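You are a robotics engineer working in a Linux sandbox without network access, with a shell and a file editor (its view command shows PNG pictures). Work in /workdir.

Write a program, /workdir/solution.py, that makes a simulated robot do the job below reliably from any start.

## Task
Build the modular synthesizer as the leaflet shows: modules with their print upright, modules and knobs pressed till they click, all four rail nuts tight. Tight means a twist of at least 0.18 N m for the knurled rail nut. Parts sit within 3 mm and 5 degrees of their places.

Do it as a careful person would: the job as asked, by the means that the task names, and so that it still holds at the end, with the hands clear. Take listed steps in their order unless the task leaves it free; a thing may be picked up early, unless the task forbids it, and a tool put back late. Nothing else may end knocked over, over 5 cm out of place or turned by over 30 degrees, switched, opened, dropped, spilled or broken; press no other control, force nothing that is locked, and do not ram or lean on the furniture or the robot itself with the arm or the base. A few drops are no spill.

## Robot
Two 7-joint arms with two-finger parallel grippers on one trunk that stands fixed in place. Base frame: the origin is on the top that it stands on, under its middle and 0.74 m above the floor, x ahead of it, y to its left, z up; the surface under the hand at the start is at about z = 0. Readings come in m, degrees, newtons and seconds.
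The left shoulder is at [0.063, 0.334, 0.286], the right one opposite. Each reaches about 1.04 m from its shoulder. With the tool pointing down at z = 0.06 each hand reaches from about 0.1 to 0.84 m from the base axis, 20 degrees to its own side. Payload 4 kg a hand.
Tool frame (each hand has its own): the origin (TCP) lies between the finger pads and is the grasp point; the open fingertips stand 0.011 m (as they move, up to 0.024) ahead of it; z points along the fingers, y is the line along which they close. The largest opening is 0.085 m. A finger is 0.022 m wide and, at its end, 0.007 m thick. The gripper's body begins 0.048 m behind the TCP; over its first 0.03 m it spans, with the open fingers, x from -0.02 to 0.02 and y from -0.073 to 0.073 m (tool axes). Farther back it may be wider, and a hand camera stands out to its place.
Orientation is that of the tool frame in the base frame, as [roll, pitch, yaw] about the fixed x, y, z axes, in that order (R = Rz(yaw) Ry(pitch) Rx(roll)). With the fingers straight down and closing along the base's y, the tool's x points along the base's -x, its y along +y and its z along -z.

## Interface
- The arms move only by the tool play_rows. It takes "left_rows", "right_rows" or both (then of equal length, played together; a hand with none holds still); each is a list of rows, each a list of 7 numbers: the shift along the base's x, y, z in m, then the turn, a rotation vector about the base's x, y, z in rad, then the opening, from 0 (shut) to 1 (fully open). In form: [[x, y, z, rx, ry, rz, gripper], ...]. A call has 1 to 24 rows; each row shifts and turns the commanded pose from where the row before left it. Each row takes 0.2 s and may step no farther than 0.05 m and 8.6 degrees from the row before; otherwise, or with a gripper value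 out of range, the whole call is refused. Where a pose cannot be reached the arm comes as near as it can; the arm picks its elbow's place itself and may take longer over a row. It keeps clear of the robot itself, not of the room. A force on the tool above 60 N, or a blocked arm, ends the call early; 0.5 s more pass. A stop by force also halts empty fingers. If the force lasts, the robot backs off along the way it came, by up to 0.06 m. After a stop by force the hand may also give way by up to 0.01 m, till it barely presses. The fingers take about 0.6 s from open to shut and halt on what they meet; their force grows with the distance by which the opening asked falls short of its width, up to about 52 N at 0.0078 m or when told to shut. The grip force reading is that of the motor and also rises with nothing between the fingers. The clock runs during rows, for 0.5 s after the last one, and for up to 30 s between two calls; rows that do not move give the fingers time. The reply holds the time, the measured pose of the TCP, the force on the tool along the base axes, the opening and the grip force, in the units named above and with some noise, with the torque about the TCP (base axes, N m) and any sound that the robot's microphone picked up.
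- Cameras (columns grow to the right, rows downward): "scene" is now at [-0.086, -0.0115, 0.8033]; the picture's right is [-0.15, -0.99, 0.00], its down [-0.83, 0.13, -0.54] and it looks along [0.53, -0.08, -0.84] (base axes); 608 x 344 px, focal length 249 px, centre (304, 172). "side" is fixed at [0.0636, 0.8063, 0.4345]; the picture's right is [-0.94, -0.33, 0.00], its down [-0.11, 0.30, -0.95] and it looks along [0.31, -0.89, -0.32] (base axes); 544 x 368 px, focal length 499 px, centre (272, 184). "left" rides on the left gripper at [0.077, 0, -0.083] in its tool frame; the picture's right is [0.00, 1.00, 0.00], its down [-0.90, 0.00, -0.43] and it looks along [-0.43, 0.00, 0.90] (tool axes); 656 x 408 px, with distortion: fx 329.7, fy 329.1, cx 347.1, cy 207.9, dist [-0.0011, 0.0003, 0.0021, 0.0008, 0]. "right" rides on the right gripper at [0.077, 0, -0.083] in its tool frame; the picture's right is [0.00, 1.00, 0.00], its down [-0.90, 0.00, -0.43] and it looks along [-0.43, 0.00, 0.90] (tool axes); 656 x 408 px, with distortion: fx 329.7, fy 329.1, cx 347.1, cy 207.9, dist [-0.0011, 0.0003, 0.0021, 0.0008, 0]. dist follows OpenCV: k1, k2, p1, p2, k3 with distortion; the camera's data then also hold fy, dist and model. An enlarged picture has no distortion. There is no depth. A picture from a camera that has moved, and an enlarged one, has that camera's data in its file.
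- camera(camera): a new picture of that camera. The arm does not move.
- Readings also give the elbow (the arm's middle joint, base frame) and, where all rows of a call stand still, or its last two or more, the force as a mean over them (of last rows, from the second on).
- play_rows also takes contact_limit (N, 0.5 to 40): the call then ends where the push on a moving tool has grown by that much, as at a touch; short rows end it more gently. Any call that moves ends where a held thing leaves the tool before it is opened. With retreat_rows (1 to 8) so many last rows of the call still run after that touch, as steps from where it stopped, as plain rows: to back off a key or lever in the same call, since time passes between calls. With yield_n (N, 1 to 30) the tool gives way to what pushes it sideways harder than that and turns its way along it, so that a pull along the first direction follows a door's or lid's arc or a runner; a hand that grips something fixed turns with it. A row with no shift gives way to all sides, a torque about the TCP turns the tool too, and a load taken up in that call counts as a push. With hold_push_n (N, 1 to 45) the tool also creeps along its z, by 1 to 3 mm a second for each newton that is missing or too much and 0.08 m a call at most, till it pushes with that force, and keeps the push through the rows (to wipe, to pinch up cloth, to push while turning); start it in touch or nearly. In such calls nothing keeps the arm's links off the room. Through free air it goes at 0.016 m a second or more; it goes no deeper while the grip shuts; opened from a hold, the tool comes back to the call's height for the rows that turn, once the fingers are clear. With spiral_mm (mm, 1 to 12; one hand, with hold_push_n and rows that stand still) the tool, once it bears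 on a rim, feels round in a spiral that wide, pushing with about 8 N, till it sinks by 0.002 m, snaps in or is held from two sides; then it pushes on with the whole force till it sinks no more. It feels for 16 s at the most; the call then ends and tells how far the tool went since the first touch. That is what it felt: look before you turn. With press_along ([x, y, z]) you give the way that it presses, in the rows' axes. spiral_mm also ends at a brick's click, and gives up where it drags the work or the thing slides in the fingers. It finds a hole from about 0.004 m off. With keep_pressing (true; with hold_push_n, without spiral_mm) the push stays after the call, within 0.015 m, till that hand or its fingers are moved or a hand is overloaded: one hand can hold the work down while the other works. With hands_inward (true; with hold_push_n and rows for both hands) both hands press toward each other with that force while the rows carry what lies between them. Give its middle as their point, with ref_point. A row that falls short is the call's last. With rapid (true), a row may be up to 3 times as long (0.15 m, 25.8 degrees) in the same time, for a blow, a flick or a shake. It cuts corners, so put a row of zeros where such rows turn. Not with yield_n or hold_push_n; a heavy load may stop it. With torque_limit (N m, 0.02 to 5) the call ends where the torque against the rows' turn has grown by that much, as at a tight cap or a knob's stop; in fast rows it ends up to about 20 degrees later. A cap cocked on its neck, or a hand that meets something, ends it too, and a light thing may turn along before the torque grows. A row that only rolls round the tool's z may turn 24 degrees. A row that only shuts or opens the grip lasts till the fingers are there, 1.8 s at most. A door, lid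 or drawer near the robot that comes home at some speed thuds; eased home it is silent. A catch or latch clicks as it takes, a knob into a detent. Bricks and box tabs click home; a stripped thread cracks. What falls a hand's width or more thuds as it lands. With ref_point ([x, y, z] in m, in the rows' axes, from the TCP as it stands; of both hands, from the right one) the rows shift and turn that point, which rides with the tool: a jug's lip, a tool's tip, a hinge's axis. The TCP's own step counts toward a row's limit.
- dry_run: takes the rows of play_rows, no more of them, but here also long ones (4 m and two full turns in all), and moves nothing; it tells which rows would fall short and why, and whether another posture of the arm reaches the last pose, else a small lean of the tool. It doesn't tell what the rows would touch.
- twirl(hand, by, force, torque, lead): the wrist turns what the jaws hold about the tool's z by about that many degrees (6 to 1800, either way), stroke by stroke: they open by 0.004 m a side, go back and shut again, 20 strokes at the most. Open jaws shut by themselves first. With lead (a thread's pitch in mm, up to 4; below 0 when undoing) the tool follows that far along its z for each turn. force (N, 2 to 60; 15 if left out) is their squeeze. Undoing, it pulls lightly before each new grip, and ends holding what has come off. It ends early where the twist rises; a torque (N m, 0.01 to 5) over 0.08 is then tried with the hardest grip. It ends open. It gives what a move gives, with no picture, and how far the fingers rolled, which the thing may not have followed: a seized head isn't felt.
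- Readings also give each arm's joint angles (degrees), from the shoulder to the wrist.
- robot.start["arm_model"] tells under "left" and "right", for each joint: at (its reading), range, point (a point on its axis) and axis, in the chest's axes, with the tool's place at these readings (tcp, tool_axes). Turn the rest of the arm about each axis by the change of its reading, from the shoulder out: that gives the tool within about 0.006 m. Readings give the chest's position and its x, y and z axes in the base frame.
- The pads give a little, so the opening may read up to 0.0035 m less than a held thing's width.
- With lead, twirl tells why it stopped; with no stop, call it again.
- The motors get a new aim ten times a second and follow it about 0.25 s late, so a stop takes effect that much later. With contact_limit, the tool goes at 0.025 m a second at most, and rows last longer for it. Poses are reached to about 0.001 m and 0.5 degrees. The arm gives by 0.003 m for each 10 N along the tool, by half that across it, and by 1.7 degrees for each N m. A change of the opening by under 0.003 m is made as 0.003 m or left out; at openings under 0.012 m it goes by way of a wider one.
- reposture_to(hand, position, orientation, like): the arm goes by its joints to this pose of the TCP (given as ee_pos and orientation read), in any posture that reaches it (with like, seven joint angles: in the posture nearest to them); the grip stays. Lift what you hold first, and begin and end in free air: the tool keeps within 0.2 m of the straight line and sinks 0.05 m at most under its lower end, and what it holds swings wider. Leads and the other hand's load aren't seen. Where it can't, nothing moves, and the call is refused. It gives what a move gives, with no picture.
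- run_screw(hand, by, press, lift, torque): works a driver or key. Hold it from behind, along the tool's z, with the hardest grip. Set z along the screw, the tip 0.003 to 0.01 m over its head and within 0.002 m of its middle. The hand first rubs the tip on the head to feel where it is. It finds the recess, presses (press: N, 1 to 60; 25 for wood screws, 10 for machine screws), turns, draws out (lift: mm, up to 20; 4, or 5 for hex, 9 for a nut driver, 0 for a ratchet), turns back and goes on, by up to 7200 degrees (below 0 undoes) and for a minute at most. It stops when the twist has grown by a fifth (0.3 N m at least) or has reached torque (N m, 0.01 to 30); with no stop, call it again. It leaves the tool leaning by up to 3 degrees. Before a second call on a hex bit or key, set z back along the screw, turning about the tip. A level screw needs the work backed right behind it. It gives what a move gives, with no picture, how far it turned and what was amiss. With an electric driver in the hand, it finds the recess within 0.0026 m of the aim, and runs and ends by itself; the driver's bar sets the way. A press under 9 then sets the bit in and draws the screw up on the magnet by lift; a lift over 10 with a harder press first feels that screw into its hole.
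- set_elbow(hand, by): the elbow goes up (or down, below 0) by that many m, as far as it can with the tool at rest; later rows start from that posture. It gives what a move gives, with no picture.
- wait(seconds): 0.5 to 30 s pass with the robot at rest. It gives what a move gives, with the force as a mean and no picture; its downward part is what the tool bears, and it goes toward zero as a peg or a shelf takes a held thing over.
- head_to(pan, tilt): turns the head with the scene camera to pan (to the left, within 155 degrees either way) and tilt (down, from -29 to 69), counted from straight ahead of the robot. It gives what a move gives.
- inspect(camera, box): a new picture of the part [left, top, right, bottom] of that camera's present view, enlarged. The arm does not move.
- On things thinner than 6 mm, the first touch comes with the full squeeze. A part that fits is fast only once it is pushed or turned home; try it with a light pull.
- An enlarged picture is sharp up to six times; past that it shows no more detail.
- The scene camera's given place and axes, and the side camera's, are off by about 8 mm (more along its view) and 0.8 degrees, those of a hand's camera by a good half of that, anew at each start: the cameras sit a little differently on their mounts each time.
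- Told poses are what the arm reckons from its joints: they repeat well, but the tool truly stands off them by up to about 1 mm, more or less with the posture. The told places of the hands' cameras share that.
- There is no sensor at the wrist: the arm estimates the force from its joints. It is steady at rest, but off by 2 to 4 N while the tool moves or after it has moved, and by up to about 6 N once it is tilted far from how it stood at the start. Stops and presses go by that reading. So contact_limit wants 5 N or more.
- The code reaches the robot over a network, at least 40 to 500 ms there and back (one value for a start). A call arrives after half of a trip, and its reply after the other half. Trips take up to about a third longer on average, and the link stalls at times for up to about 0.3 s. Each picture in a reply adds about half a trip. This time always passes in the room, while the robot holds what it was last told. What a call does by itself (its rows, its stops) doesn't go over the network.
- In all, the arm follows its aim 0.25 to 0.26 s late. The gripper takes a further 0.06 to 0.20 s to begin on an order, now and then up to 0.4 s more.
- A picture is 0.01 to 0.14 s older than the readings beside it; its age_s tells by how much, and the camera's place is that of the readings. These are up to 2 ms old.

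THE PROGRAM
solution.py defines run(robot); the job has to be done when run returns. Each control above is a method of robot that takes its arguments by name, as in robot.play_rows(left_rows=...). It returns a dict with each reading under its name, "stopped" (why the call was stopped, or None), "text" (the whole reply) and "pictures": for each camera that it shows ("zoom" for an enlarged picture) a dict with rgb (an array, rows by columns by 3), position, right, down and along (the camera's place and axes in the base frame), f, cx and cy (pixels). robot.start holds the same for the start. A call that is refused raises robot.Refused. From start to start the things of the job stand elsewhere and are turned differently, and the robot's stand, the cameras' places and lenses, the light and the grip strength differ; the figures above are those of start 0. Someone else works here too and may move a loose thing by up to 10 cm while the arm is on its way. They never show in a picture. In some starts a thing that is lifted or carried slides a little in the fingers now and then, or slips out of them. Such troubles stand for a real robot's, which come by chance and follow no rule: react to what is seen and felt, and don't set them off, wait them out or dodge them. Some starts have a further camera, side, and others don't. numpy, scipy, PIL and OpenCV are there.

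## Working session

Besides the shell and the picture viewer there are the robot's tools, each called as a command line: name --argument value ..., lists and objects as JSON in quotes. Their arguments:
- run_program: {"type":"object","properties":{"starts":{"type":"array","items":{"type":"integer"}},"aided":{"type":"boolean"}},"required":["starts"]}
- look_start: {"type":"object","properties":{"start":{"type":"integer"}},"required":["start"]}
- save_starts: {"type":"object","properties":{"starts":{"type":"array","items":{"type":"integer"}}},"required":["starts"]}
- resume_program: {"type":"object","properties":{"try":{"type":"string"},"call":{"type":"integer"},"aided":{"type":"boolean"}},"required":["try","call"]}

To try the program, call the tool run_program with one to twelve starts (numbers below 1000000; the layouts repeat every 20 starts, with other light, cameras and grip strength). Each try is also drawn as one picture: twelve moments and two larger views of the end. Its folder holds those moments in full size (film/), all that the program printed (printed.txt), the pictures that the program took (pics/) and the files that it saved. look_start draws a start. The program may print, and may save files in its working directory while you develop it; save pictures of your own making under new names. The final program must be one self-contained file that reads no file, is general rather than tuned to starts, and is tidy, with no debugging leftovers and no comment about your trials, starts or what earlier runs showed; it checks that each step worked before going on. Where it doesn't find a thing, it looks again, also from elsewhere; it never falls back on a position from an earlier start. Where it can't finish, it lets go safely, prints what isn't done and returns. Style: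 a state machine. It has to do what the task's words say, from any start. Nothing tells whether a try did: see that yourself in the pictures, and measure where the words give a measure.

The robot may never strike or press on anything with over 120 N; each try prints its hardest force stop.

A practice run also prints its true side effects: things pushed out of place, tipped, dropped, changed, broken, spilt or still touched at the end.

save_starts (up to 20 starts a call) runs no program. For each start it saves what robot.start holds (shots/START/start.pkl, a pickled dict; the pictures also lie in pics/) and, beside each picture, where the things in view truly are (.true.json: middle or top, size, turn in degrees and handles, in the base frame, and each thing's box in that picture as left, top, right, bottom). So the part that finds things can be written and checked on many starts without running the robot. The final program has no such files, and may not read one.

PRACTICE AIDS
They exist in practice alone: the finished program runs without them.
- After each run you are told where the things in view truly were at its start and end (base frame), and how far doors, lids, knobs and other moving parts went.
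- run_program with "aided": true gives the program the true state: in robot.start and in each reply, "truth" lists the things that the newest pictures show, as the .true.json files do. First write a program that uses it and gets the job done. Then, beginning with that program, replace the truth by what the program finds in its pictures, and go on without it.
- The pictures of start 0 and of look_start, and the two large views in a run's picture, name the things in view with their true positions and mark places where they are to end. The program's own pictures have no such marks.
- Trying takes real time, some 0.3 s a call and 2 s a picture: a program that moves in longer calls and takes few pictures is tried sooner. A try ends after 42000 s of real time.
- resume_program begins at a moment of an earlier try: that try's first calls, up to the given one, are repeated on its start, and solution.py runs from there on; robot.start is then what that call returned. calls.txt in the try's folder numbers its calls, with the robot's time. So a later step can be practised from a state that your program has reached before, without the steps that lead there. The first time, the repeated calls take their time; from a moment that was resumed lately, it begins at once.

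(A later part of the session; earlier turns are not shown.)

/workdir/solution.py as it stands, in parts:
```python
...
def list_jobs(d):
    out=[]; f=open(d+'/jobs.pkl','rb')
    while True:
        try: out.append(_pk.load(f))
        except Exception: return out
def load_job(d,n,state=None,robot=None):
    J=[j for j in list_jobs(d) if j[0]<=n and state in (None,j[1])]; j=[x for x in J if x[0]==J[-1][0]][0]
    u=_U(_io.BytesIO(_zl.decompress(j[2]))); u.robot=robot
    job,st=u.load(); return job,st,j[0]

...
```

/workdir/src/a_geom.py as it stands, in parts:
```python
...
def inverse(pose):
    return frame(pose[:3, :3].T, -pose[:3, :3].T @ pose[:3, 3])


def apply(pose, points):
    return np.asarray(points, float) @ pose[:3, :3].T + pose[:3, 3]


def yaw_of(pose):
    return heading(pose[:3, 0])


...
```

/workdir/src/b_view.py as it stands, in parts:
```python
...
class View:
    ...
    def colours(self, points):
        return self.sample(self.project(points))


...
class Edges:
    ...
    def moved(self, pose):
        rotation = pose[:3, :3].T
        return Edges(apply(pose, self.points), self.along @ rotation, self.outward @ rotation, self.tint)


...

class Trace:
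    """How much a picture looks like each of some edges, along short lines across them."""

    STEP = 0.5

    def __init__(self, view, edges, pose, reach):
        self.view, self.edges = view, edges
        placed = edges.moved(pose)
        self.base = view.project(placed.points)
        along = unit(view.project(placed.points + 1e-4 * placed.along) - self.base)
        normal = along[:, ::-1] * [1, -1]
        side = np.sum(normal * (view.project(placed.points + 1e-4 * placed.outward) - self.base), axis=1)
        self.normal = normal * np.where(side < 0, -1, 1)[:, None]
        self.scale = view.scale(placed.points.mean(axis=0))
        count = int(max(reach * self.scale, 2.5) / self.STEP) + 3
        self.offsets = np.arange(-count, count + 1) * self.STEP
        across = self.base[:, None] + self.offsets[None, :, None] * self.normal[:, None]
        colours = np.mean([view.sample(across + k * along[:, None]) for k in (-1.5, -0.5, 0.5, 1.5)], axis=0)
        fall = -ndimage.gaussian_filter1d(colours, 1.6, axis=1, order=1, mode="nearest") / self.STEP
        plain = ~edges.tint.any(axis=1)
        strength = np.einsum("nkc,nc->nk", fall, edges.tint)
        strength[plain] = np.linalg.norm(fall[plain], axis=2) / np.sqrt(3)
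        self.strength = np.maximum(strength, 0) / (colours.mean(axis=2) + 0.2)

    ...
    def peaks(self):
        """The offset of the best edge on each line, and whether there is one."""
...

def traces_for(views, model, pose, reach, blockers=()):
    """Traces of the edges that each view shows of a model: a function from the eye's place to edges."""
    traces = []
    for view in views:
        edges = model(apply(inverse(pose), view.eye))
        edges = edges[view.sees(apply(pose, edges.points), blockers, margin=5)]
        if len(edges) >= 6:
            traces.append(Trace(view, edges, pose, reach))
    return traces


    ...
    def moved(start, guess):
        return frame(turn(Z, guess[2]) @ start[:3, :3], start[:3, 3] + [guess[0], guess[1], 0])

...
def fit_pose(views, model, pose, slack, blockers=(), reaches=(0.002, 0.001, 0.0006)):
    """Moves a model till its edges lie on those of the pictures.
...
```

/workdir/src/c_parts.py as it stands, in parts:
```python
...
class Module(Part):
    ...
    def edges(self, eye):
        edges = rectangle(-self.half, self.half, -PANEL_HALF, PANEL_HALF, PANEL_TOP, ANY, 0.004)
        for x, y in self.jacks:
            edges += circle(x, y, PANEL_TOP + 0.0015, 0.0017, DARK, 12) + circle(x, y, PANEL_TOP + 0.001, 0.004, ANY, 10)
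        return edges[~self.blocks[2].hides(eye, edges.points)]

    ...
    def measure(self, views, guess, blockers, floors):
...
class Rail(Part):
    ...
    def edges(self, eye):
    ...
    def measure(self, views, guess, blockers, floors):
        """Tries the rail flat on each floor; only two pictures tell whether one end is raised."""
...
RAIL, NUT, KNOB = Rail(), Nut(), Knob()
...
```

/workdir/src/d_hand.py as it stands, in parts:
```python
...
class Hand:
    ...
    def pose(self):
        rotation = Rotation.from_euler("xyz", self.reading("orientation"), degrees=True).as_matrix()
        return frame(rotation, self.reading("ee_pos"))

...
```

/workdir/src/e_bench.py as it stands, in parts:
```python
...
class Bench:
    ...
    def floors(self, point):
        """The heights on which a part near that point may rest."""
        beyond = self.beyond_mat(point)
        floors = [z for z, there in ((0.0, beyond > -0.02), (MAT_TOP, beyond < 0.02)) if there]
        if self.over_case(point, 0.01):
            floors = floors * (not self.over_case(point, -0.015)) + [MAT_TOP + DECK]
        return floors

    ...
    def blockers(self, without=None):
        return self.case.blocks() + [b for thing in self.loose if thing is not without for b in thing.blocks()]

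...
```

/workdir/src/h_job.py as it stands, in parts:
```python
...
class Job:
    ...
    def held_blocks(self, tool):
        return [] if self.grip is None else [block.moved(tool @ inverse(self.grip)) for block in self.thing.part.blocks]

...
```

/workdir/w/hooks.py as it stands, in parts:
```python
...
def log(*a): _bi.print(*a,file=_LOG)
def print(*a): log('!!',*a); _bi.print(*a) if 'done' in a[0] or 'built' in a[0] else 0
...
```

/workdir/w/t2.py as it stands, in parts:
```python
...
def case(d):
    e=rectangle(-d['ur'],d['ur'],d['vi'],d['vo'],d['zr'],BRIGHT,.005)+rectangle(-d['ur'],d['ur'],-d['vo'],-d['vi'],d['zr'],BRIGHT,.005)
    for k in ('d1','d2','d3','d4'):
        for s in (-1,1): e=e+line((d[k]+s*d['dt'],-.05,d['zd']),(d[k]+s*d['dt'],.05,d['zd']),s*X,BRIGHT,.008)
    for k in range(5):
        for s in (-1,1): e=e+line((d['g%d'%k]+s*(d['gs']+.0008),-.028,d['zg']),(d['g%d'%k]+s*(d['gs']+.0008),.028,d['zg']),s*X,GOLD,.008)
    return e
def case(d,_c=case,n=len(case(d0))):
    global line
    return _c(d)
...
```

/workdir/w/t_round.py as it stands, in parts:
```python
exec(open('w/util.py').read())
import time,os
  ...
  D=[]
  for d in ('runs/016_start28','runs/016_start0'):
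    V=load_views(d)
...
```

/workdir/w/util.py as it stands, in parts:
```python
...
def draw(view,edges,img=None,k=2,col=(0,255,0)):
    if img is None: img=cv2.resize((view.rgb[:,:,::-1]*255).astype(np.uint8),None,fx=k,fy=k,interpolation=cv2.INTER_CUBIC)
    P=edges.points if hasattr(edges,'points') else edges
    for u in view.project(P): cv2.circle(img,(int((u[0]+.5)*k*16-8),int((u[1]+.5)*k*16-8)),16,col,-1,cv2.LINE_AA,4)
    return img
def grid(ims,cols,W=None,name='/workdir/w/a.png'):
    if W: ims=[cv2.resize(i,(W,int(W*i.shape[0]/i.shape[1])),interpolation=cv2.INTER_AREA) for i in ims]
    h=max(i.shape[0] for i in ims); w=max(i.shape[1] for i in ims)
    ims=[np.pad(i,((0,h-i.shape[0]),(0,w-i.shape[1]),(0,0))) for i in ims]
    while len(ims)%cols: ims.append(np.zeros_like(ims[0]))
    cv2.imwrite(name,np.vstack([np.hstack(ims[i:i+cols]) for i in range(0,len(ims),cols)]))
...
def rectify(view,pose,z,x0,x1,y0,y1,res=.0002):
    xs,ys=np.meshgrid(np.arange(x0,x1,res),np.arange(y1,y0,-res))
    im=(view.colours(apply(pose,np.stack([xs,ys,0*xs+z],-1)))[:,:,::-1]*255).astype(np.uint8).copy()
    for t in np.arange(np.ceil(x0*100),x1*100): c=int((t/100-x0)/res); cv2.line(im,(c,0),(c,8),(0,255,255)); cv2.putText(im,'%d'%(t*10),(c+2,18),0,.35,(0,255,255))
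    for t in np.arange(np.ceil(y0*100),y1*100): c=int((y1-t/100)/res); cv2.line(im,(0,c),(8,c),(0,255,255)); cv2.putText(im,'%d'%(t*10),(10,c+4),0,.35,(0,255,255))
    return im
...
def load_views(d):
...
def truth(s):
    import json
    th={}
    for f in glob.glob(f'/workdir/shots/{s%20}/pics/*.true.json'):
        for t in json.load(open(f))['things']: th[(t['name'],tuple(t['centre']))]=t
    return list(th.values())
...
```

```bash
cd /workdir && cat src/f_plan.py; cat w/hooks.py w/snap.py dev.sh w/lg.sh w/sub.py
```

```text
# ---------------------------------------------------------------- planning

HOVER, RELEASE = 0.03, 0.007
RESTAGE = 6.0


def lean_of(pose):
    """As in `pointing`."""
    return float(np.degrees(np.arctan2(pose[2, 0], -pose[2, 2])))


def way_up(pose):
    """The way nearest to upright along which the open fingers leave what lies between them."""
    return unit(Z - pose[:3, 1] * pose[2, 1])


Plan = collections.namedtuple("Plan", "hand hold cost direct")


class Planner:
    """Chooses holds, places to set things down, places to look from, and ways between them."""

    def __init__(self, rig, bench):
        self.rig, self.bench = rig, bench

    def ease(self, hand, pose):
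        """As the hand's own ease, also a little higher up and clear of the other arm at rest."""
        other = self.rig.other(hand)
        arm = np.linspace(other.shoulder[:2], other.rest[:2, 3], 6)
        tool = pose[:2, 3] - np.outer((0, 0.15, WRIST_TO_TCP), pose[:2, 2])
        apart = np.linalg.norm(arm[:, None] - tool, axis=-1).min()
        return min(hand.ease(pose), hand.ease(shifted(pose, 0.07 * Z)), (apart - 0.15) / 0.08)

    def strain(self, hand, pose, shape, relief):
        """What a pose of the tool costs in reach and in clearance; infinite where it cannot be taken."""
        points = apply(pose, shape)
        gap = relief.gap(points)
        if gap < 0.0007:
            return np.inf
        ease = self.ease(hand, pose)
        if ease < 0.1:
            return np.inf
        crowding = sum(cost * (relief.gap(points, margin) < 0.0007) for margin, cost in ((1, 5), (2, 2), (4, 0.7)))
        return 4 * (1 - ease) ** 2 + crowding + 0.5 * (gap < 0.002) + abs(lean_of(pose)) / 25

    # fitting and setting down

    def delivery(self, hand, part, symmetry, grip, hold, relief, place=None):
        """The best (cost, place, goal) to which this hand can bring a part that it holds so."""
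        case = self.bench.case
        shape = tool_shape(hold.width + RELEASE, hold.width)
        best = (np.inf, None, None)
        for rank, place in enumerate([place] if place else case.open_places(part)):
            for angle in symmetry:
                goal = case.pose @ place.pose @ flat(0, 0, 0, angle)
                tool = goal @ grip
                askew = abs(wrap(tool_yaw(tool) - yaw_of(case.pose) - 90, 180))
                if part.reach < 0.05 and askew > 21:
                    continue
                cost = 0.05 * rank + (askew / 25) ** 2 * (part.reach < 0.05)
                if part is NUT:
                    cost += abs(hand.wrist_turn(tool)) / 180
                if cost < best[0]:
                    best = min(best, (cost + self.strain(hand, tool, shape, relief), place, goal), key=lambda b: b[0])
            if best[0] < 0.05 * rank + 0.8:
                break
        return best

    def fitting_holds(self, thing, relief):
        """Each (cost, hand, hold) with which the thing could be fitted if it stood upright, the best first."""
        holds = [hold for hold in thing.part.holds(np.eye(4)) if hold.straight and hold.cost == 0]
        takers = [(self.delivery(hand, thing.part, thing.symmetry, hold.grip, hold, relief)[0], hand, hold)
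                  for hand in self.rig.hands for hold in holds[::6 if len(thing.symmetry) > 2 else 1]]
        return sorted((taker for taker in takers if taker[0] < np.inf), key=lambda taker: taker[0])

    def postures(self, part, grip, hold):
        """How a held part can be set on the mat: (cost, lean of the tool, its height, whether the part lies)."""
        standing = lean_of(grip)
        options = [(rest / 9, standing - np.sign(standing) * rest, False)
                   for rest in range(0, part.settles + 1, 9) if rest == 0 or abs(standing) > rest + 25]
        if part.lying_height and abs(standing) > 40:
            options.append((12, standing - np.sign(standing) * 90, True))
        postures = []
        for cost, lean, lies in options:
            if -40 <= lean <= 62:
                tool = frame(pointing(0, lean))
                part_depth = -apply(tool @ inverse(grip), part.shape())[:, 2].min()
                drop = max(0.0, 0.0012 - apply(tool, tool_shape(hold.opening, hold.width))[:, 2].min() - part_depth)
                if drop < 0.004:
                    postures.append((cost + 700 * drop + abs(lean) / 25, lean, MAT_TOP + part_depth + drop, lies))
        return sorted(postures)

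    def staging(self, hand, thing, grip, hold, relief, takers, start):
        """The best (cost, pose of the tool) for setting a held thing down so that the next hold is better."""
        part, case = thing.part, self.bench.case
        shape, body = tool_shape(hold.opening, hold.width), part.shape()
        ticks = [np.arange(-half + 0.03, half - 0.029, 0.02) for half in MAT_HALF]
        spots = apply(self.bench.mat, np.stack(np.meshgrid(*ticks, 0), axis=-1).reshape(-1, 3))
        spots = spots[relief.height(spots, 12) < MAT_TOP + 0.001]
        goal = (case.pose @ case.open_places(part)[0].pose)[:3, 3]
        detours = 2 * np.linalg.norm(spots - start, axis=1) + np.linalg.norm(spots - goal, axis=1)
        if part.reach < 0.05:
            detours += sum(cost * (relief.height(spots, margin) > MAT_TOP + 0.001) for margin, cost in ((18, 1.5), (26, 0.5)))
        best = (np.inf, None)
        for (cost, lean, height, lies), index in itertools.product(self.postures(part, grip, hold), np.argsort(detours)):
            if cost + detours[index] >= best[0]:
                continue
            for yaw in range(0, 360, 15):
                tool = frame(pointing(yaw, lean))
                tool[:3, 3] = [*(spots[index] - apply(tool @ inverse(grip), part.middle))[:2], height]
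                total = cost + detours[index] + abs(wrap(yaw - tool_yaw(hand.pose))) / 720
                if total >= best[0] or hand.ease(tool) < 0.1:
                    continue
                placed = tool @ inverse(grip)
                outline = apply(placed, body)
                if relief.height(outline, 4).max() > MAT_TOP + 0.001 or relief.height(outline).min() < MAT_TOP - 0.001:
                    continue
                total += self.strain(hand, tool, shape, relief) - abs(lean) / 25
                if total < best[0]:
                    total += self.righting(part, placed, relief) if lies else self.retaking(placed, takers, relief)
                    best = min(best, (total, tool), key=lambda b: b[0])
            if best[0] < cost + detours[index] + 0.4:
                break
        return best

    def retaking(self, pose, takers, relief):
        """How much more than the least it costs to take a part that stands there and to fit it."""
        best, pose = np.inf, upright(pose)
        for cost, hand, hold in takers:
            if cost - takers[0][0] < best and hand.ease(pose @ hold.grip) > 0.2:
                strain = self.strain(hand, pose @ hold.grip, tool_shape(hold.opening, hold.width), relief)
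                best = min(best, cost - takers[0][0] + strain)
        return best

    def righting(self, part, pose, relief):
        """What it costs to take a part that lies there from its top's side, so as to stand it up."""
        closing = pose[:3, :3].T @ unit(np.cross(pose[:3, 2], Z))
        holds = [Hold(part.pinch_height * Z, sign * closing, part.width, 0.009, 0.0035, lean)
                 for sign in (1, -1) for lean in (-68, 68)]
        tool = next(pose @ hold.grip for hold in holds if -30 < lean_of(pose @ hold.grip) < 0)
        return min(self.strain(hand, tool, tool_shape(holds[0].opening, part.width), relief) for hand in self.rig.hands)

    def grasp(self, thing, tight=False, lean=False):
        """Which hand takes a thing, how, and whether it goes straight to the case; None where no hold has room."""
        part, relief = thing.part, self.bench.relief(thing, lean=lean)
        grasps = []
        for hold in part.holds(thing.pose, tight):
            tool = thing.pose @ hold.grip
            for hand in self.rig.hands:
                if -40 <= lean_of(tool) <= 62 and hand.ease(tool) > 0.1:
                    cost = hold.cost + self.strain(hand, tool, tool_shape(hold.opening, hold.width), relief)
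                    cost += 0.6 * (hand is not self.rig.working) + abs(wrap(tool_yaw(tool) - tool_yaw(hand.pose))) / 500
                    cost += 4 * sum(hand is h and angle_between(tool[:3, 0] - tool[:3, 2], p[:3, 0] - p[:3, 2]) < 15
                                    for h, p in thing.tried)
                    grasps += [(cost, hand, hold)] if cost < np.inf else []
        grasps.sort(key=lambda grasp: grasp[0])
        best = Plan(None, None, np.inf, False)
        for cost, hand, hold in grasps:
            if hold.straight and cost < best.cost:
                cost += self.delivery(hand, part, thing.symmetry, hold.grip, hold, relief)[0]
                best = min(best, Plan(hand, hold, cost, True), key=lambda plan: plan.cost)
        if best.cost > RESTAGE:
            takers, tried = self.fitting_holds(thing, relief), collections.Counter()
            more = RESTAGE + min([np.inf] + [taker[0] for taker in takers])
            bounds = [(cost + more + min([np.inf] + [p[0] for p in self.postures(part, hold.grip, hold)]), cost, hand, hold)
                      for cost, hand, hold in grasps if cost + more < best.cost]
            for bound, cost, hand, hold in sorted(bounds, key=lambda entry: entry[0]):
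                if bound < best.cost - 0.5 and tried[hand] < 5:
                    tried[hand] += 1
                    cost += more + self.staging(hand, thing, hold.grip, hold, relief, takers, thing.middle)[0]
                    best = min(best, Plan(hand, hold, cost, False), key=lambda plan: plan.cost)
        return best if best.hand else None

    # looking and moving

    def stations(self, thing, hands):
        """(hand, pose) from which a thing shows well, the best first."""
        part, relief, screen = thing.part, self.bench.relief(), self.bench.relief(without=thing)
        outline = apply(thing.pose, part.shape(0.05))
        outline = outline[outline[:, 2] > np.median(outline[:, 2]) - 0.001]
        options = []
        for hand, yaw, lean in itertools.product(hands, range(0, 360, 30), (0, 15, 30, -12)):
            if part is RAIL:
                yaw = yaw_of(thing.pose) + 90 + (yaw + 60) // 180 * 180 + wrap(yaw, 180) / 6
            pose = hand.camera_at(thing.middle, part.distance, pointing(yaw, lean), (0.53, 0.36))
            ease = self.ease(hand, pose)
            if ease > 0.1 and relief.gap(apply(pose, tool_shape(FULL_OPENING, FULL_OPENING)), 5) > 0.012:
                eye = (pose @ hand.mount)[:3, 3]
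                cost = (2 * (1 - ease) + 8 * screen.hides(eye, outline).mean() + abs(lean - 8) / 40
                        + abs(wrap(yaw - tool_yaw(hand.pose))) / 300 + 0.6 * (hand is not self.rig.working)
                        + 1.5 * np.linalg.norm(pose[:2, 3] - hand.shoulder[:2])
                        + 3 * sum(np.linalg.norm(eye - other) < 0.06 for other in thing.poor_eyes))
                options.append((cost, hand, pose))
        return [option[1:] for option in sorted(options, key=lambda option: option[0])]

    def side_steps(self, hand, pose):
        """Poses for a second picture of a part, a little aside from the first."""
        relief, shape = self.bench.relief(), tool_shape(FULL_OPENING, FULL_OPENING)
        along = unit((pose[:3, 2] + 0.01 * pose[:3, 1]) * [1, 1, 0])
        poses = [shifted(hand.pose, 0.07 * turn(Z, angle) @ along) for angle in (0, 180, 45, -45, 135, -135, 90, -90)]
        return [aside for aside in poses if self.ease(hand, aside) > 0.1 and relief.gap(apply(aside, shape), 5) > 0.012
                and not relief.hides((aside @ hand.mount)[:3, 3], pose[:3, 3] + 0.03 * Z)]

    def twirling(self, hand, nut):
        """The tool's pose straight over a nut, with the wrist free to turn both ways."""
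        grip = Hold(NUT.pinch_height * Z, Y, NUT.width, 0, NUT.pinch_depth).grip
        tools = [flat(*nut[:3, 3], yaw) @ grip for yaw in range(0, 360, 5)]
        return min(tools, key=lambda tool: abs(wrap(tool_yaw(tool) - tool_yaw(hand.pose)))
                   + 3 * max(0.0, abs(hand.wrist_turn(tool)) - 140))

    @staticmethod
    def within_reach(hand, pose):
        """The pose, drawn toward or away from the shoulder till the arm holds it with ease."""
        way = unit((pose[:3, 3] - hand.shoulder) * [1, 1, 0])
        for shift in sorted(np.arange(-0.3, 0.3, 0.01), key=abs):
            if hand.ease(shifted(pose, shift * way)) > 0.3:
                return shifted(pose, shift * way)
        return pose

    @staticmethod
    def arc(hand, start, end, radii):
        """Poses on a curve round the shoulder, with the wrist between two distances from it."""
        (_, _, spin), = hand.legs([end]) if np.allclose(start, hand.pose) else hand.legs([start, end])[1:]
        wrists = [hand.wrist(start), hand.wrist(end)]
        swing = wrap(heading(wrists[1]) - heading(wrists[0]))
        shares = np.linspace(0, 1, int(abs(swing) / 25) + 2)
        poses = sweep(start, end, spin, shares)
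        for share, pose in zip(shares, poses):
            radius = np.clip(np.interp(share, (0, 1), [np.hypot(*wrist[:2]) for wrist in wrists]), *radii)
            wrist = hand.shoulder + radius * turn(Z, heading(wrists[0]) + share * swing)[:, 0]
            pose[:2, 3] = (wrist + WRIST_TO_TCP * pose[:3, 2])[:2]
        return poses

    def routes(self, hand, end, load, without=None):
        """Ways to a pose, no higher than the things under the tool and its load ask; the best first."""
        relief, start = self.bench.relief(without), hand.pose
        shape = np.vstack([tool_shape(round(hand.width, 3), round(hand.width, 3)), load])
        options = []
        for radii in (None, (0.33, 0.6), (0.33, 0.47), (0.33, 0.36)):
            corners = [start] + (self.arc(hand, start, end, radii) if radii else []) + [end]
            height = max(pose[2, 3] + 0.014 - relief.gap(apply(pose, shape), 5) for pose in [start] + hand.steps(corners, 0.012))
            way = [shifted(pose, Z * max(0.0, height - pose[2, 3])) for pose in corners] + [end]
            way = [pose for pose, last in zip(way, [start] + way) if not np.allclose(pose, last, atol=2e-4)] or [end]
            steps = hand.steps(way, 0.04)
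            ease = min([hand.ease(pose) for pose in steps[1:-1]] + [1])
            spans = [np.hypot(*hand.wrist(pose)[:2]) for pose in [start] + steps]
            cramped = max(0.0, min(spans[0], spans[-1], 0.32) - min(spans) - 0.02) + max(0.0, 0.08 - ease)
            if height < 0.42:
                options.append((len(steps) + 60 * max(0.0, height - max(start[2, 3], end[2, 3])) + 200 * cramped, way))
            if not cramped and height < 0.2:
                break
        return [way for _, way in sorted(options, key=lambda option: option[0])]

import sys as _sys, time as _time, traceback as _tb, builtins as _bi
_N=[0]; _LOG=open('log.txt','w',buffering=1); _T0=_time.time(); VERBOSE=False; RESUME=None; STOP=lambda job,state:False
def log(*a): _bi.print(*a,file=_LOG)
def print(*a): log('!!',*a); _bi.print(*a) if 'done' in a[0] or 'built' in a[0] else 0
def mm(p): return '['+' '.join('%.1f'%(1000*x) for x in np.ravel(p))+']'
def ps(p): return mm(p[:3,3])+' yaw %.2f tilt %.2f'%(yaw_of(p),tilt_of(p))
def dp(d): return mm(d[:3,3])+str(np.round(Rotation.from_matrix(d[:3,:3]).as_rotvec(degrees=True),2))
_call=Rig.call
def _logged(self,control,**a):
    try: r=_call(self,control,**a)
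    except Trouble as e:
        _N[0]+=1; log('   REFUSED',e); raise
    _N[0]+=1
    if control in('play_rows','twirl','wait','reposture_to','set_elbow'):
        h='left' if 'left_rows' in a or a.get('hand')=='left' else 'right'
        extra=[x for x in r['text'].split('\n') if x and not x.startswith(('left_','right_','chest','head','clock','left joints','right joints','stopped'))]
        opt={k:v for k,v in a.items() if not k.endswith('_rows') and k not in('hand','press_along')}
        n=len(a.get(h+'_rows',[]))
        if control=='set_elbow': extra.append(np.int32(r[h+'_joint angles']))
        if control=='reposture_to': opt={}; extra.append(np.int32(r[h+'_joint angles']))
        if control=='set_elbow': opt={}; extra=extra[-1:]
        if extra or opt or VERBOSE or r['stopped']: log(f"   [{_N[0]} t{r['clock']}] {h[0]} {control[:5]}{n} {opt} p{mm(r[h+'_ee_pos'])} o{r[h+'_orientation']} F{r[h+'_ft_force']} w{r[h+'_gripper_width']} {(r['stopped'] or '').replace('the force on the tool changed by as much as was asked','TOUCH').split('; the commanded')[0][:150]} {extra or ''}")
        if r.get('pictures') and not _N[0]%50: log('   pictures in reply',list(r['pictures']))
    if control=='dry_run' and 'would fall' in r['text']: log(f'   [{_N[0]}] dry:',r['text'][:170].replace('\n',' '))
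    return r
Rig.call=_logged
_look=Hand.look
def _look2(self,*a,**k):
    v=_look(self,*a,**k); v.n=_N[0]; v.tag=_sys._getframe(1).f_code.co_name
    cv2.imwrite('v%04d.png'%v.n,(v.rgb[:,:,::-1]*255+.5).astype(np.uint8))
    _pk.dump(dict(n=v.n,tag=v.tag,hand=self.name,focal=v.focal,centre=v.centre,pose=v.pose,tool=v.tool,mount=self.mount,width=self.width),open('views.pkl','ab'))
    return v
Hand.look=_look2
_LAST=['']; _fp=fit_pose
def fit_pose(views,model,pose,*a,**k):
    f=_fp(views,model,pose,*a,**k)
    if _sys._getframe(1).f_code.co_name=='shows_fitted': _LAST[0]=dp(inverse(pose)@f.pose)+' share %.2f'%f.share
    return f
def _wrap(cls,name,show):
    f=getattr(cls,name)
    def g(self,*a,**k):
        t=_time.process_time(); r=f(self,*a,**k); t=_time.process_time()-t
        try: log('   ',name,show(self,r,*a,**k),'(%.1fs)'%t if t>3 else '')
        except Exception as e: log('   ',name,'logerr',repr(e))
        return r
    setattr(cls,name,g)
for _c in (Module,Rail,RoundPart): _wrap(_c,'measure',lambda s,f,V,g,*a:'v%s %s %s share %.2f'%([v.n for v in V],s.name,ps(f.pose),f.share))
_wrap(Part,'refine',lambda s,f,v,p,*a:'v%d moved %s yaw %.2f share %.2f'%(v.n,mm(f.pose[:3,3]-p[:3,3]),wrap(yaw_of(f.pose)-yaw_of(p)),f.share))
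_wrap(Part,'in_hand',lambda s,f,v,g,h:'v%d %s share %.2f'%(v.n,dp(inverse(frame(v.tool[:3,:3],apply(v.tool@inverse(g),h.point)))@f.pose@g@frame(None,apply(inverse(g),h.point))),f.share))
_wrap(Case,'refine',lambda s,f,v,p,*a:'case v%d %s moved %s yaw %.2f share %.2f doubt %.2f'%(v.n,ps(f.pose),mm(f.pose[:3,3]-p[:3,3]),wrap(yaw_of(f.pose)-yaw_of(p)),f.share,f.doubt*1000))
_wrap(Case,'shows_fitted',lambda s,r,v,p,g:'v%d %s %s'%(v.n,p.label,r)+' '+_LAST[0])
_wrap(Planner,'grasp',lambda s,p,t,*k:str(k or '')+'None' if p is None else '%s cost %.1f direct %s lean %.0f yaw %.0f'%(p.hand.name,p.cost,p.direct,lean_of(t.pose@p.hold.grip),tool_yaw(t.pose@p.hold.grip)))
_wrap(Bench,'take_in',lambda s,r,v,**k:'v%d '%v.n+' '.join('%s%.1f(%d,%d)'%(t.part.name[:2],t.score,*t.middle[:2]*1000) for t in s.loose))
def _state(name):
    f=getattr(Job,name)
    def g(self):
        st=State[name.upper()]; dump_job(self,st,_N[0])
        extra=''
        if name=='find': extra=self.thing.part.name+' '+mm(self.thing.middle)
        if name in('press','tighten','release') and self.grip is not None: extra='offsets '+mm(self.offsets(0))
        if name=='seat': extra=self.place.label+' offsets '+mm(self.offsets(self.thing.part.overlook))
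        if name=='choose': extra=' '.join('%s elbow %.2f j%s'%(h.name[0],h.reading('elbow')[2],np.int32(h.reading('joint angles'))) for h in [self.rig.working] if h)
        log('%s [%d t%.0f real %.0f] %s'%(name.upper(),_N[0],self.rig.readings['clock'],_time.time()-_T0,extra))
        if STOP(self,st): return State.END
        r=f(self)
        if name=='calibrate': log('    case',ps(self.case.pose),[dp(inverse(NOMINAL_MOUNT)@h.mount) for h in self.rig.hands])
        return r
    setattr(Job,name,g)
for _s in State:
    if _s.name!='END': _state(_s.name.lower())
def run(robot):
    try:
        if RESUME:
            job,st,n=load_job('/workdir/runs/'+RESUME[0],RESUME[1],RESUME[2] if len(RESUME)>2 else None,robot); assert n==RESUME[1],n
            _N[0]=n; job.rig.readings=robot.start; job.run(st)
        else: Job(robot).run()
    except Exception:
        log(_tb.format_exc()); raise

import pickle as _pk, io as _io, zlib as _zl
_G=globals()
class _P(_pk.Pickler):
    def persistent_id(self,o):
        if isinstance(o,Part): return ('part',o.name)
        if isinstance(o,State): return ('state',o.name)
        if isinstance(o,type) and _G.get(o.__name__) is o and o.__name__ in ('Job','Rig','Hand','Bench','Case','Planner','Thing','Place','Hold','Box','Drum','Edges','Relief','View','Fit','Plan'): return ('class',o.__name__)
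        if o is self.robot: return ('robot',0)
        if isinstance(o,np.ndarray) and o.dtype==np.uint8 and o.ndim==3: return ('zeros',o.shape)
class _U(_pk.Unpickler):
    def persistent_load(self,k):
        if k[0]=='part': return {p.name:p for p in MODULES+[RAIL,NUT,KNOB]}[k[1]]
        if k[0]=='state': return State[k[1]]
        if k[0]=='class': return _G[k[1]]
        if k[0]=='zeros': return np.zeros(k[1],np.uint8)
        return self.robot
def dump_job(job,state,n,path='jobs.pkl'):
    b=_io.BytesIO(); p=_P(b,4); p.robot=job.rig.robot; p.dump((job,state))
    with open(path,'ab') as f: _pk.dump((n,state.name,_zl.compress(b.getvalue(),1)),f)
def list_jobs(d):
    out=[]; f=open(d+'/jobs.pkl','rb')
    while True:
        try: out.append(_pk.load(f))
        except Exception: return out
def load_job(d,n,state=None,robot=None):
    J=[j for j in list_jobs(d) if j[0]<=n and state in (None,j[1])]; j=[x for x in J if x[0]==J[-1][0]][0]
    u=_U(_io.BytesIO(_zl.decompress(j[2]))); u.robot=robot
    job,st=u.load(); return job,st,j[0]
#!/bin/bash
# dev.sh ["python lines"]: builds the logging version
cd /workdir; cat src/[a-z]_*.py w/snap.py w/hooks.py > solution.py; for a in "$@"; do echo "$a" >> solution.py; done
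python -m py_compile solution.py && rm -rf __pycache__
#!/bin/bash
# lg.sh RUN 'awk-start-regex' lines : brief log
grep -v -e take_in -e set_e0 -e "'hold_push_n': 3" -e 'refine case' -e '^RECOVER' -e '^PLAN' -e '^CHECK' -e '^APPROACH' -e '^GRASP' /workdir/runs/$1/log.txt | awk "/$2/{f=1} f" | head -${3:-100} | sed -e "s/the commanded pose is now the measured one//" -e "s/'hold_push_n'/push/" -e "s/'contact_limit'/lim/" -e 's/ real [0-9]*//' -e 's/stopped in row//' | cut -c1-${4:-200}
def sub(f,a,b,n=1):
    f=f if '/' in f else [x for x in __import__('glob').glob('/workdir/src/%s_*.py'%f)][0]
    s=open(f).read(); assert s.count(a)>=1,('MISSING',f,a[:80]); assert n==0 or s.count(a)==1,('MANY',f,a[:80]); open(f,'w').write(s.replace(a,b))
```

```bash
cd /workdir && cat > w/t.py <<'E'
exec(open('w/util.py').read())
ims=[]
for d,n in (('runs/016_start22',262),('runs/016_start0',257),('runs/016_start0',275),('runs/016_start33',264)):
    V=load_views(d); J=list_jobs(d)
    jj=[j for j in J if j[0]<n and j[1]=='FIND'][-1]
    job,st,_=load_job(d,jj[0],'FIND'); t=job.thing
    f=RAIL.measure([V[n]],t.pose,job.bench.blockers(t),job.bench.floors(t.middle))
    print(d,n,np.round(f.pose[:3,3]*1000,1),yaw_of(f.pose),f.share,[ (x['centre'],x.get('turn')) for x in truth(int(d.split('start')[1])) if 'rail' in x['name'] and 'nut' not in x['name']])
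    e=RAIL.edges(apply(inverse(f.pose),V[n].eye)).moved(f.pose)
    ims.append(draw(V[n],e,k=2))
grid(ims,2,W=980)
E
python w/t.py
```

```text
runs/016_start22 262 [ 475.  -150.6   11. ] 89.2257860030308 0.47802197802197804 [([0.475, -0.15, 0.017], None), ([0.525, -0.15, 0.017], None)]
runs/016_start0 257 [ 475.2 -149.6   11. ] 89.66612169556 0.6593406593406593 [([0.475, -0.15, 0.017], None), ([0.525, -0.15, 0.017], None)]
runs/016_start0 275 [ 476.4 -159.1   11. ] 88.71286358660491 0.46703296703296704 [([0.475, -0.15, 0.017], None), ([0.525, -0.15, 0.017], None)]
runs/016_start33 264 [ 472.8 -257.3   11. ] 88.53067934621028 0.5054945054945055 [([0.472, -0.258, 0.017], None), ([0.522, -0.259, 0.017], None)]
```

View /workdir/w/a.png

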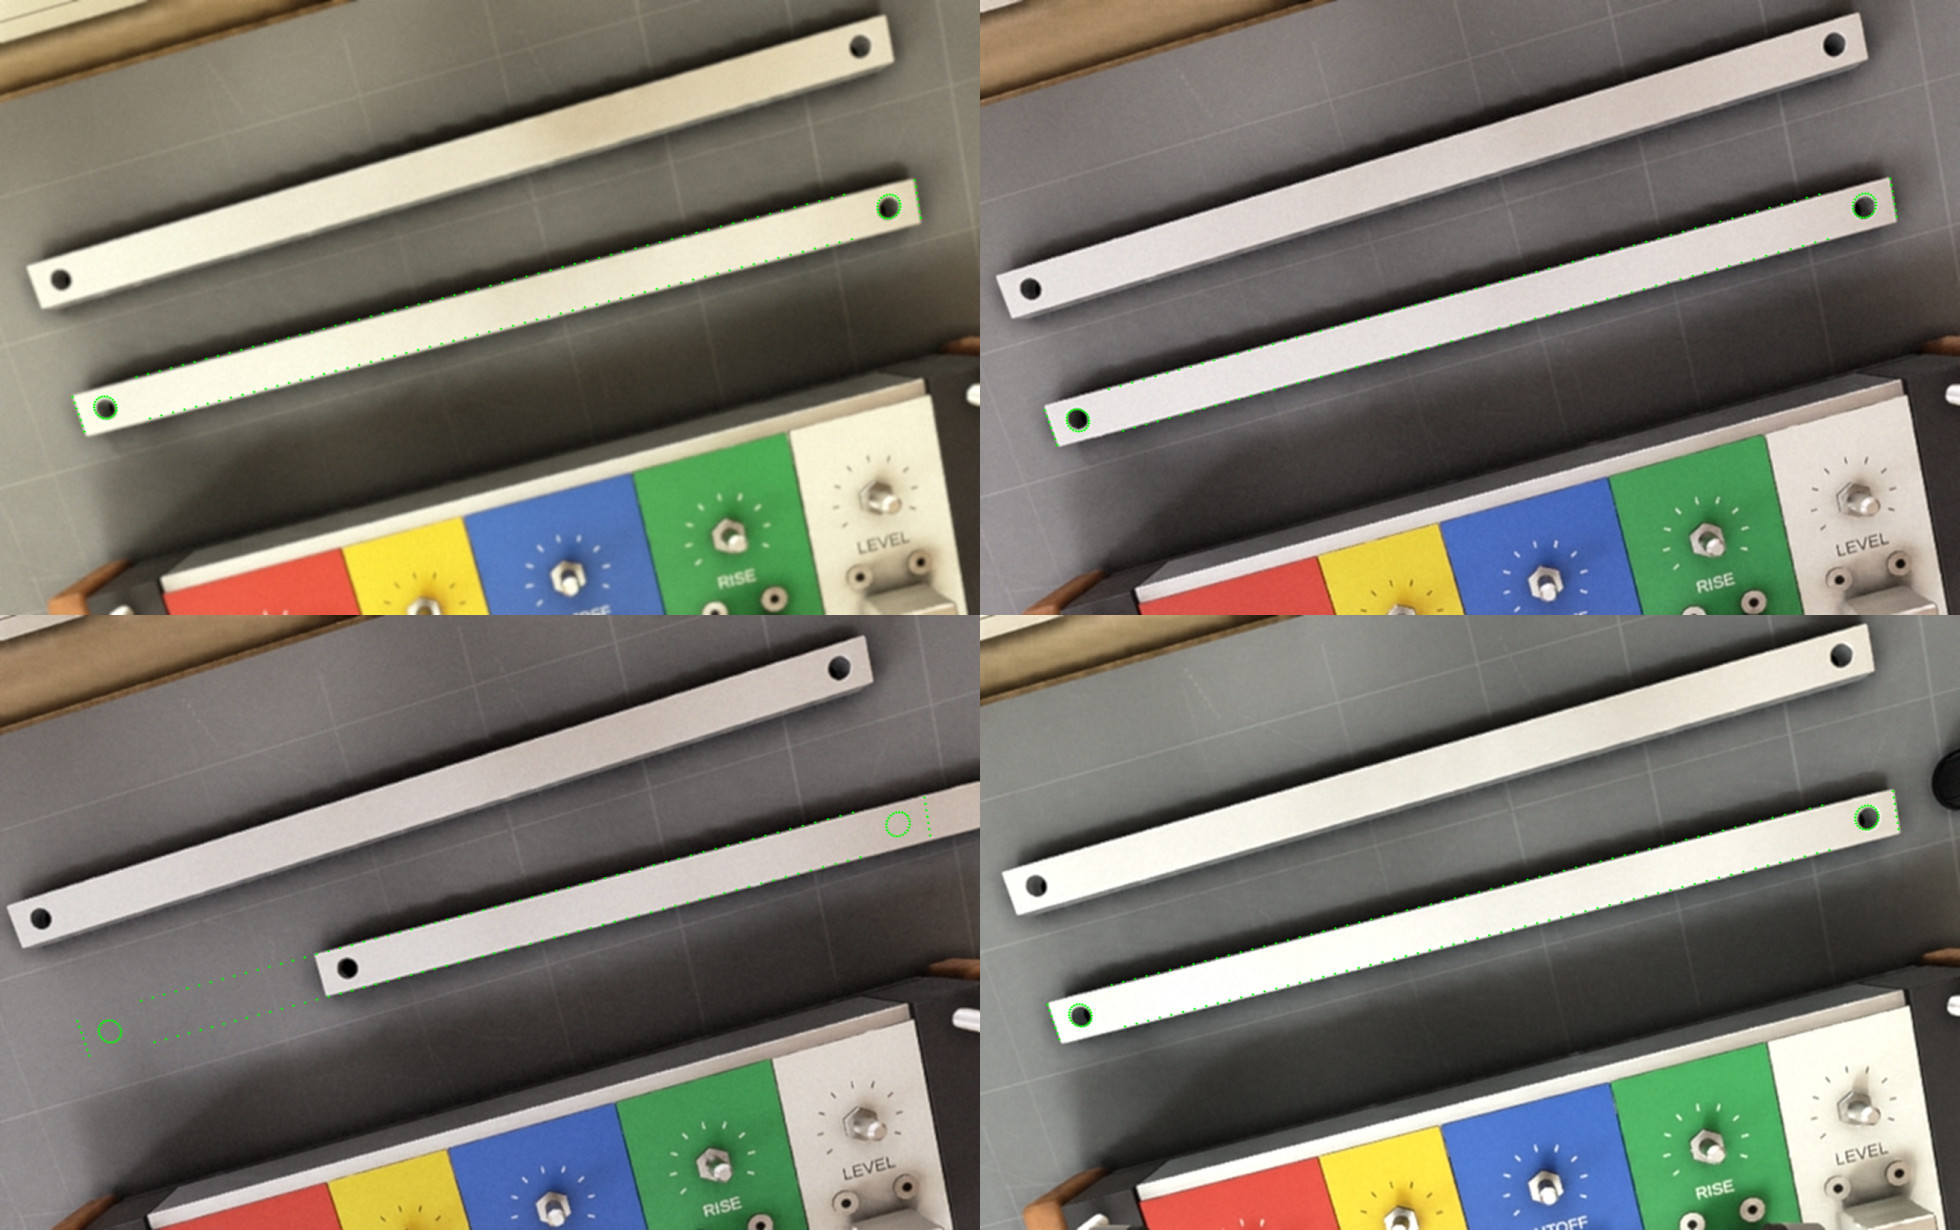

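```bash
cd /workdir && cat > w/t.py <<'E'
exec(open('w/util.py').read())
ims=[]
for d,n in (('runs/016_start22',262),('runs/016_start0',257),('runs/016_start33',264),('runs/016_start22',380)):
    V=load_views(d); J=list_jobs(d)
    jj=[j for j in J if j[0]<n and j[1]=='FIND'][-1]
    job,st,_=load_job(d,jj[0],'FIND'); t=job.thing
    f=RAIL.measure([V[n]],t.pose,job.bench.blockers(t),job.bench.floors(t.middle))
    v=V[n]; eye=apply(inverse(f.pose),v.eye)
    e=RAIL.edges(eye); tr=Trace(v,e,f.pose,0.003); off,fo=tr.peaks()
    print(d,n,'eye',eye,'scale',tr.scale, f.share)
    for side in (-1,1):
        k=np.isclose(e.points[:,1],side*RAIL.half_width)
        print(side,np.round(off[k][::5]/tr.scale*1000,2))
    k=np.isclose(abs(e.points[:,0]),RAIL.half_length); print('ends',np.round(off[k]/tr.scale*1000,2))
    im=rectify(v,f.pose,RAIL.height,-.16,.16,-.016,.016,.0002)
    for y in (-RAIL.half_width,RAIL.half_width):
        r=int(round((.016-y)/.0002)); im[r,::8]=(0,0,255)
    ims.append(im)
grid(ims,1)
E
python w/t.py; grep -n -A12 'FIND \[27' runs/016_start0/log.txt | cut -c1-260 | head -40
```

```text
runs/016_start22 262 eye [0.0005 0.0016 0.3123] scale 1917.884642671707 0.47802197802197804
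-1 [ 0.05 -0.04  0.03 -0.02 -0.01  0.03 -0.04  0.03  0.   -0.03  0.1  -0.05]
1 [0.88 0.98 0.97 0.99 0.95 1.11 0.98 1.02 1.05 1.08 1.05 0.98]
ends [0.06 0.08 0.13 0.11 0.05 0.07 0.   0.05 0.08 0.07 0.12 0.1  0.09 0.11]
runs/016_start0 257 eye [0.0008 0.002  0.3113] scale 1932.9753254103382 0.6593406593406593
-1 [ 0.84  0.73  0.67  0.62  0.5   0.46  0.34  0.25  0.29  0.1   0.08 -0.01]
1 [ 0.73  0.69  0.65  0.54  0.45  0.41  0.31  0.36  0.15  0.08  0.   -0.06]
ends [-0.09 -0.01  0.02  0.02 -0.    0.01 -0.03 -0.04 -0.02  0.01  0.06  0.03 -0.01 -0.09]
runs/016_start33 264 eye [0.0038 0.0032 0.3108] scale 1921.9424443661844 0.5054945054945055
-1 [-0.    0.01  0.01 -0.01  0.04  0.02  0.04 -0.01  0.05  0.02  0.04  0.07]
1 [0.64 0.69 0.7  0.68 0.75 0.68 0.75 0.77 0.77 0.78 0.9  0.93]
ends [ 0.58  0.62  0.61  0.61  0.56  0.58  0.55 -0.12 -0.02  0.02  0.03  0.02  0.02 -0.  ]
runs/016_start22 380 eye [-0.0396 -0.0009  0.3113] scale 1923.993012775035 0.47802197802197804
-1 [-0.06 -0.03  0.11 -0.01  0.01  0.06  0.06  0.08  0.02 -0.04  0.01  0.03]
1 [1.01 0.98 1.05 1.04 1.03 1.02 1.06 1.12 1.1  1.17 1.1  1.08]
ends [0.06 0.15 0.18 0.19 0.17 0.17 0.01 0.12 0.27 0.32 0.35 0.36 0.31 0.31]
168:FIND [271 t434 real 724] clamp rail [478.3 -148.1 23.2]
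169-    take_in v274 cl2.0(478,-148) cl0.9(523,-149) kn1.0(398,-455) kn0.9(334,-354) ou0.7(268,202) ra0.7(207,391) kn0.9(389,-505) kn0.9(375,-598) kn0.8(331,-592) kn0.8(219,-541) kn0.9(202,-412) ra1.0(583,-508) ra1.0(460,-560) ra1.0(548,-578) ra1.0(441,-449) k
170-    measure v[275] clamp rail [477.2 -138.5 21.2] yaw 88.53 tilt 1.83 share 0.44 
171-CHOOSE [275 t439 real 734] r elbow 0.69 j[ 38  14   1 108  15  48 -61]
172:FIND [275 t439 real 734] clamp rail [523.9 -149.3 22.0]
173-    take_in v278 cl0.9(474,-243) cl0.9(523,-149) kn1.0(398,-455) kn1.0(335,-353) ou0.7(268,202) ra0.7(207,391) kn0.9(389,-505) kn0.9(375,-598) kn0.8(331,-592) kn0.8(219,-541) kn0.9(202,-412) ra1.0(583,-508) ra1.0(460,-560) ra1.0(548,-578) ra1.0(441,-449) k
174-    measure v[279] clamp rail [525.3 -155.8 12.5] yaw 90.75 tilt 5.52 share 0.68 
175-PLAN [279 t443 real 742] 
176-    grasp right cost 0.9 direct True lean 6 yaw -89 
177-APPROACH [279 t443 real 742] 
178-   [282 t450.9] r set_e0 {'by': 0.2} p[524.2 -85.0 76.5] o[179.9, -5.4, 90.9] F[0.4, -0.3, -0.2] w0.0851  ['right hand out of reach, approached as far as the arm can: row 1', array([ 16,  43, -13,  90,   6,  44,  60], dtype=int32)]
179-    refine v284 moved [0.4 6.1 0.0] yaw 0.26 share 0.68 
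180-GRASP [284 t453 real 753] 
181-   [286 t457.1] r play_8 {'contact_limit': 10} p[524.2 -78.8 45.6] o[179.9, -5.4, 90.9] F[-0.5, 0.7, 0.4] w0.0264  
182-   [287 t458.4] r play_3 {} p[524.1 -79.0 46.5] o[179.8, -5.3, 91.0] F[-1.0, -1.5, 2.2] w0.0 stopped in row 3 (right hand): the held thing left the tool 
183-!! grasp: the fingers did not close on the clamp rail
184-RECOVER [288 t460 real 769] 
```

View /workdir/w/a.png

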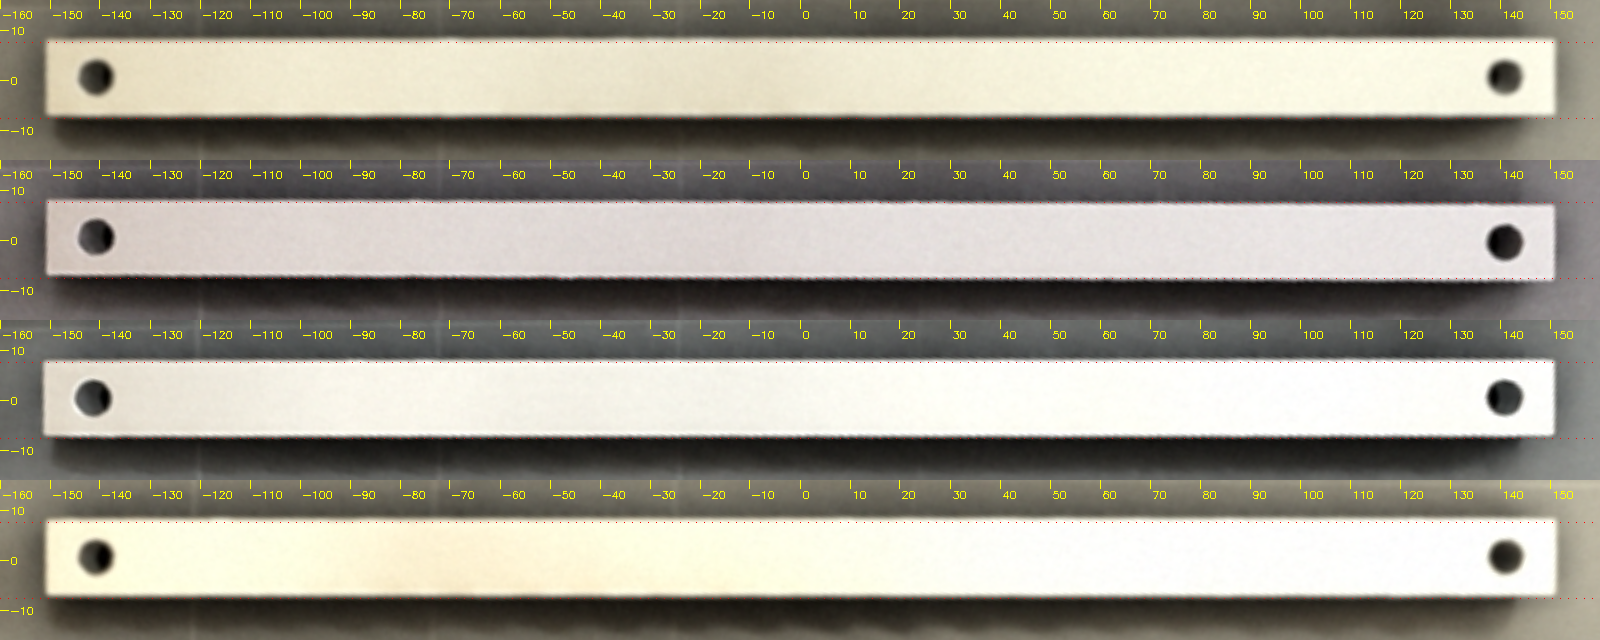

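```bash
cd /workdir && cp -r src bak/src3 && cat > w/t.py <<'E'
exec(open('w/util.py').read())
import time
src=open('src/b_view.py').read()
i=src.index('class Trace'); j=src.index('def traces_for')
def variant(k):
    s=src[i:j]
    if k: s=s.replace("(colours.mean(axis=2) + 0.2)","(ndimage.uniform_filter1d(colours.mean(axis=2), %d, axis=1, mode='nearest') + 0.2)"%k)
    exec(s,globals())
data=[]
for d in ('runs/016_start28','runs/016_start0','runs/016_start22','runs/016_start33'):
  V=load_views(d); J=list_jobs(d); k=collections.Counter()
  for l in open(d+'/log.txt'):
    m=re.match(r'\s+measure v\[(\d+)\] (.*?) \[',l)
    if m:
        name=m.group(2); k[name]+=1
        if k[name]>2 or 'wob' in name or 'env' in name: continue
        n=int(m.group(1)); jj=[j for j in J if j[0]<n and j[1]=='FIND'][-1]
        job,st,_=load_job(d,jj[0],'FIND'); t=job.thing
        f=t.part.measure([V[n]],t.pose,job.bench.blockers(t),job.bench.floors(t.middle))
        data.append((d[-2:],name,V[n],t.part.edges,f.pose,job.bench.blockers(t) if t.part.reach>.05 else ()))
    m=re.match(r'\s+refine case v(\d+)',l)
    if m:
        k['case']+=1
        if k['case']%9!=1: continue
        n=int(m.group(1)); jj=[j for j in J if j[0]<n][-1]; job,st,_=load_job(d,jj[0],jj[1])
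        data.append((d[-2:],'case',V[n],job.case.edges,job.case.pose,job.held_blocks(V[n].tool)))
res={}
for k in (0,21,41):
    variant(k)
    for a,(s,name,v,model,pose,bl) in enumerate(data):
        f=fit_pose([v],model,pose,(0.003,0.003,0.0005,.2,.2,1),bl,(0.004,0.002,0.001,0.0006))
        res[k,a]=f
for a,(s,name,*_) in sorted(enumerate(data),key=lambda e:e[1][1]):
    print(s,name[:8],' '.join('%.2f'%res[k,a].share for k in (0,21,41)),'shift %.2f'%(1000*np.linalg.norm((res[0,a].pose-res[41,a].pose)[:2,3])),end=' | ')
E
time python w/t.py
```

```text
28 case 0.99 0.99 0.99 shift 0.15 | 28 case 0.96 0.94 0.96 shift 0.18 | 28 case 0.82 0.91 0.92 shift 0.39 | 28 case 0.77 0.82 0.82 shift 0.43 | 28 case 0.83 0.93 0.93 shift 0.17 | 28 case 0.92 0.89 0.89 shift 0.16 | t0 case 0.97 0.99 0.99 shift 0.22 | t0 case 0.72 0.83 0.84 shift 0.25 | t0 case 0.91 0.97 0.97 shift 0.12 | t0 case 0.77 0.82 0.85 shift 0.25 | t0 case 0.78 0.85 0.86 shift 0.22 | 22 case 0.74 0.79 0.79 shift 0.27 | 22 case 0.61 0.74 0.75 shift 0.62 | 22 case 0.91 0.96 0.96 shift 0.12 | 33 case 0.84 0.85 0.85 shift 0.43 | 33 case 0.84 0.90 0.91 shift 0.09 | 33 case 0.82 0.93 0.94 shift 0.25 | 28 clamp ra 0.86 1.00 1.00 shift 0.19 | 28 clamp ra 0.96 0.96 0.96 shift 0.20 | t0 clamp ra 0.66 0.97 0.98 shift 0.05 | t0 clamp ra 0.48 0.49 0.49 shift 0.04 | 22 clamp ra 0.48 0.82 0.84 shift 0.54 | 22 clamp ra 0.52 0.84 0.88 shift 0.03 | 33 clamp ra 0.50 0.98 1.00 shift 0.41 | 33 clamp ra 0.50 0.97 1.00 shift 0.45 | 28 filter m 0.96 1.00 1.00 shift 0.05 | t0 filter m 0.82 1.00 1.00 shift 0.02 | 22 filter m 0.99 1.00 1.00 shift 0.08 | 33 filter m 0.93 0.99 0.99 shift 0.06 | 28 knob 0.95 0.91 0.91 shift 0.15 | 28 knob 0.88 0.83 0.83 shift 0.09 | t0 knob 0.88 0.84 0.84 shift 0.20 | t0 knob 0.95 0.95 0.95 shift 0.13 |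 28 oscillat 1.00 1.00 1.00 shift 0.04 | t0 oscillat 0.93 1.00 1.00 shift 0.03 | 22 oscillat 0.83 1.00 1.00 shift 0.01 | 33 oscillat 0.94 1.00 1.00 shift 0.02 | 28 output m 0.92 0.92 0.92 shift 0.03 | t0 output m 0.68 0.89 0.89 shift 0.32 | 22 output m 0.57 0.68 0.70 shift 0.07 | 22 output m 0.57 0.67 0.69 shift 0.04 | 33 output m 0.99 0.99 0.99 shift 0.02 | 28 rail nut 0.65 0.69 0.69 shift 0.02 | 28 rail nut 0.71 0.71 0.71 shift 0.01 | t0 rail nut 0.67 0.73 0.75 shift 0.02 | t0 rail nut 0.83 0.83 0.83 shift 0.02 | 
real	0m51.420s
user	1m0.223s
sys	0m2.184s
```

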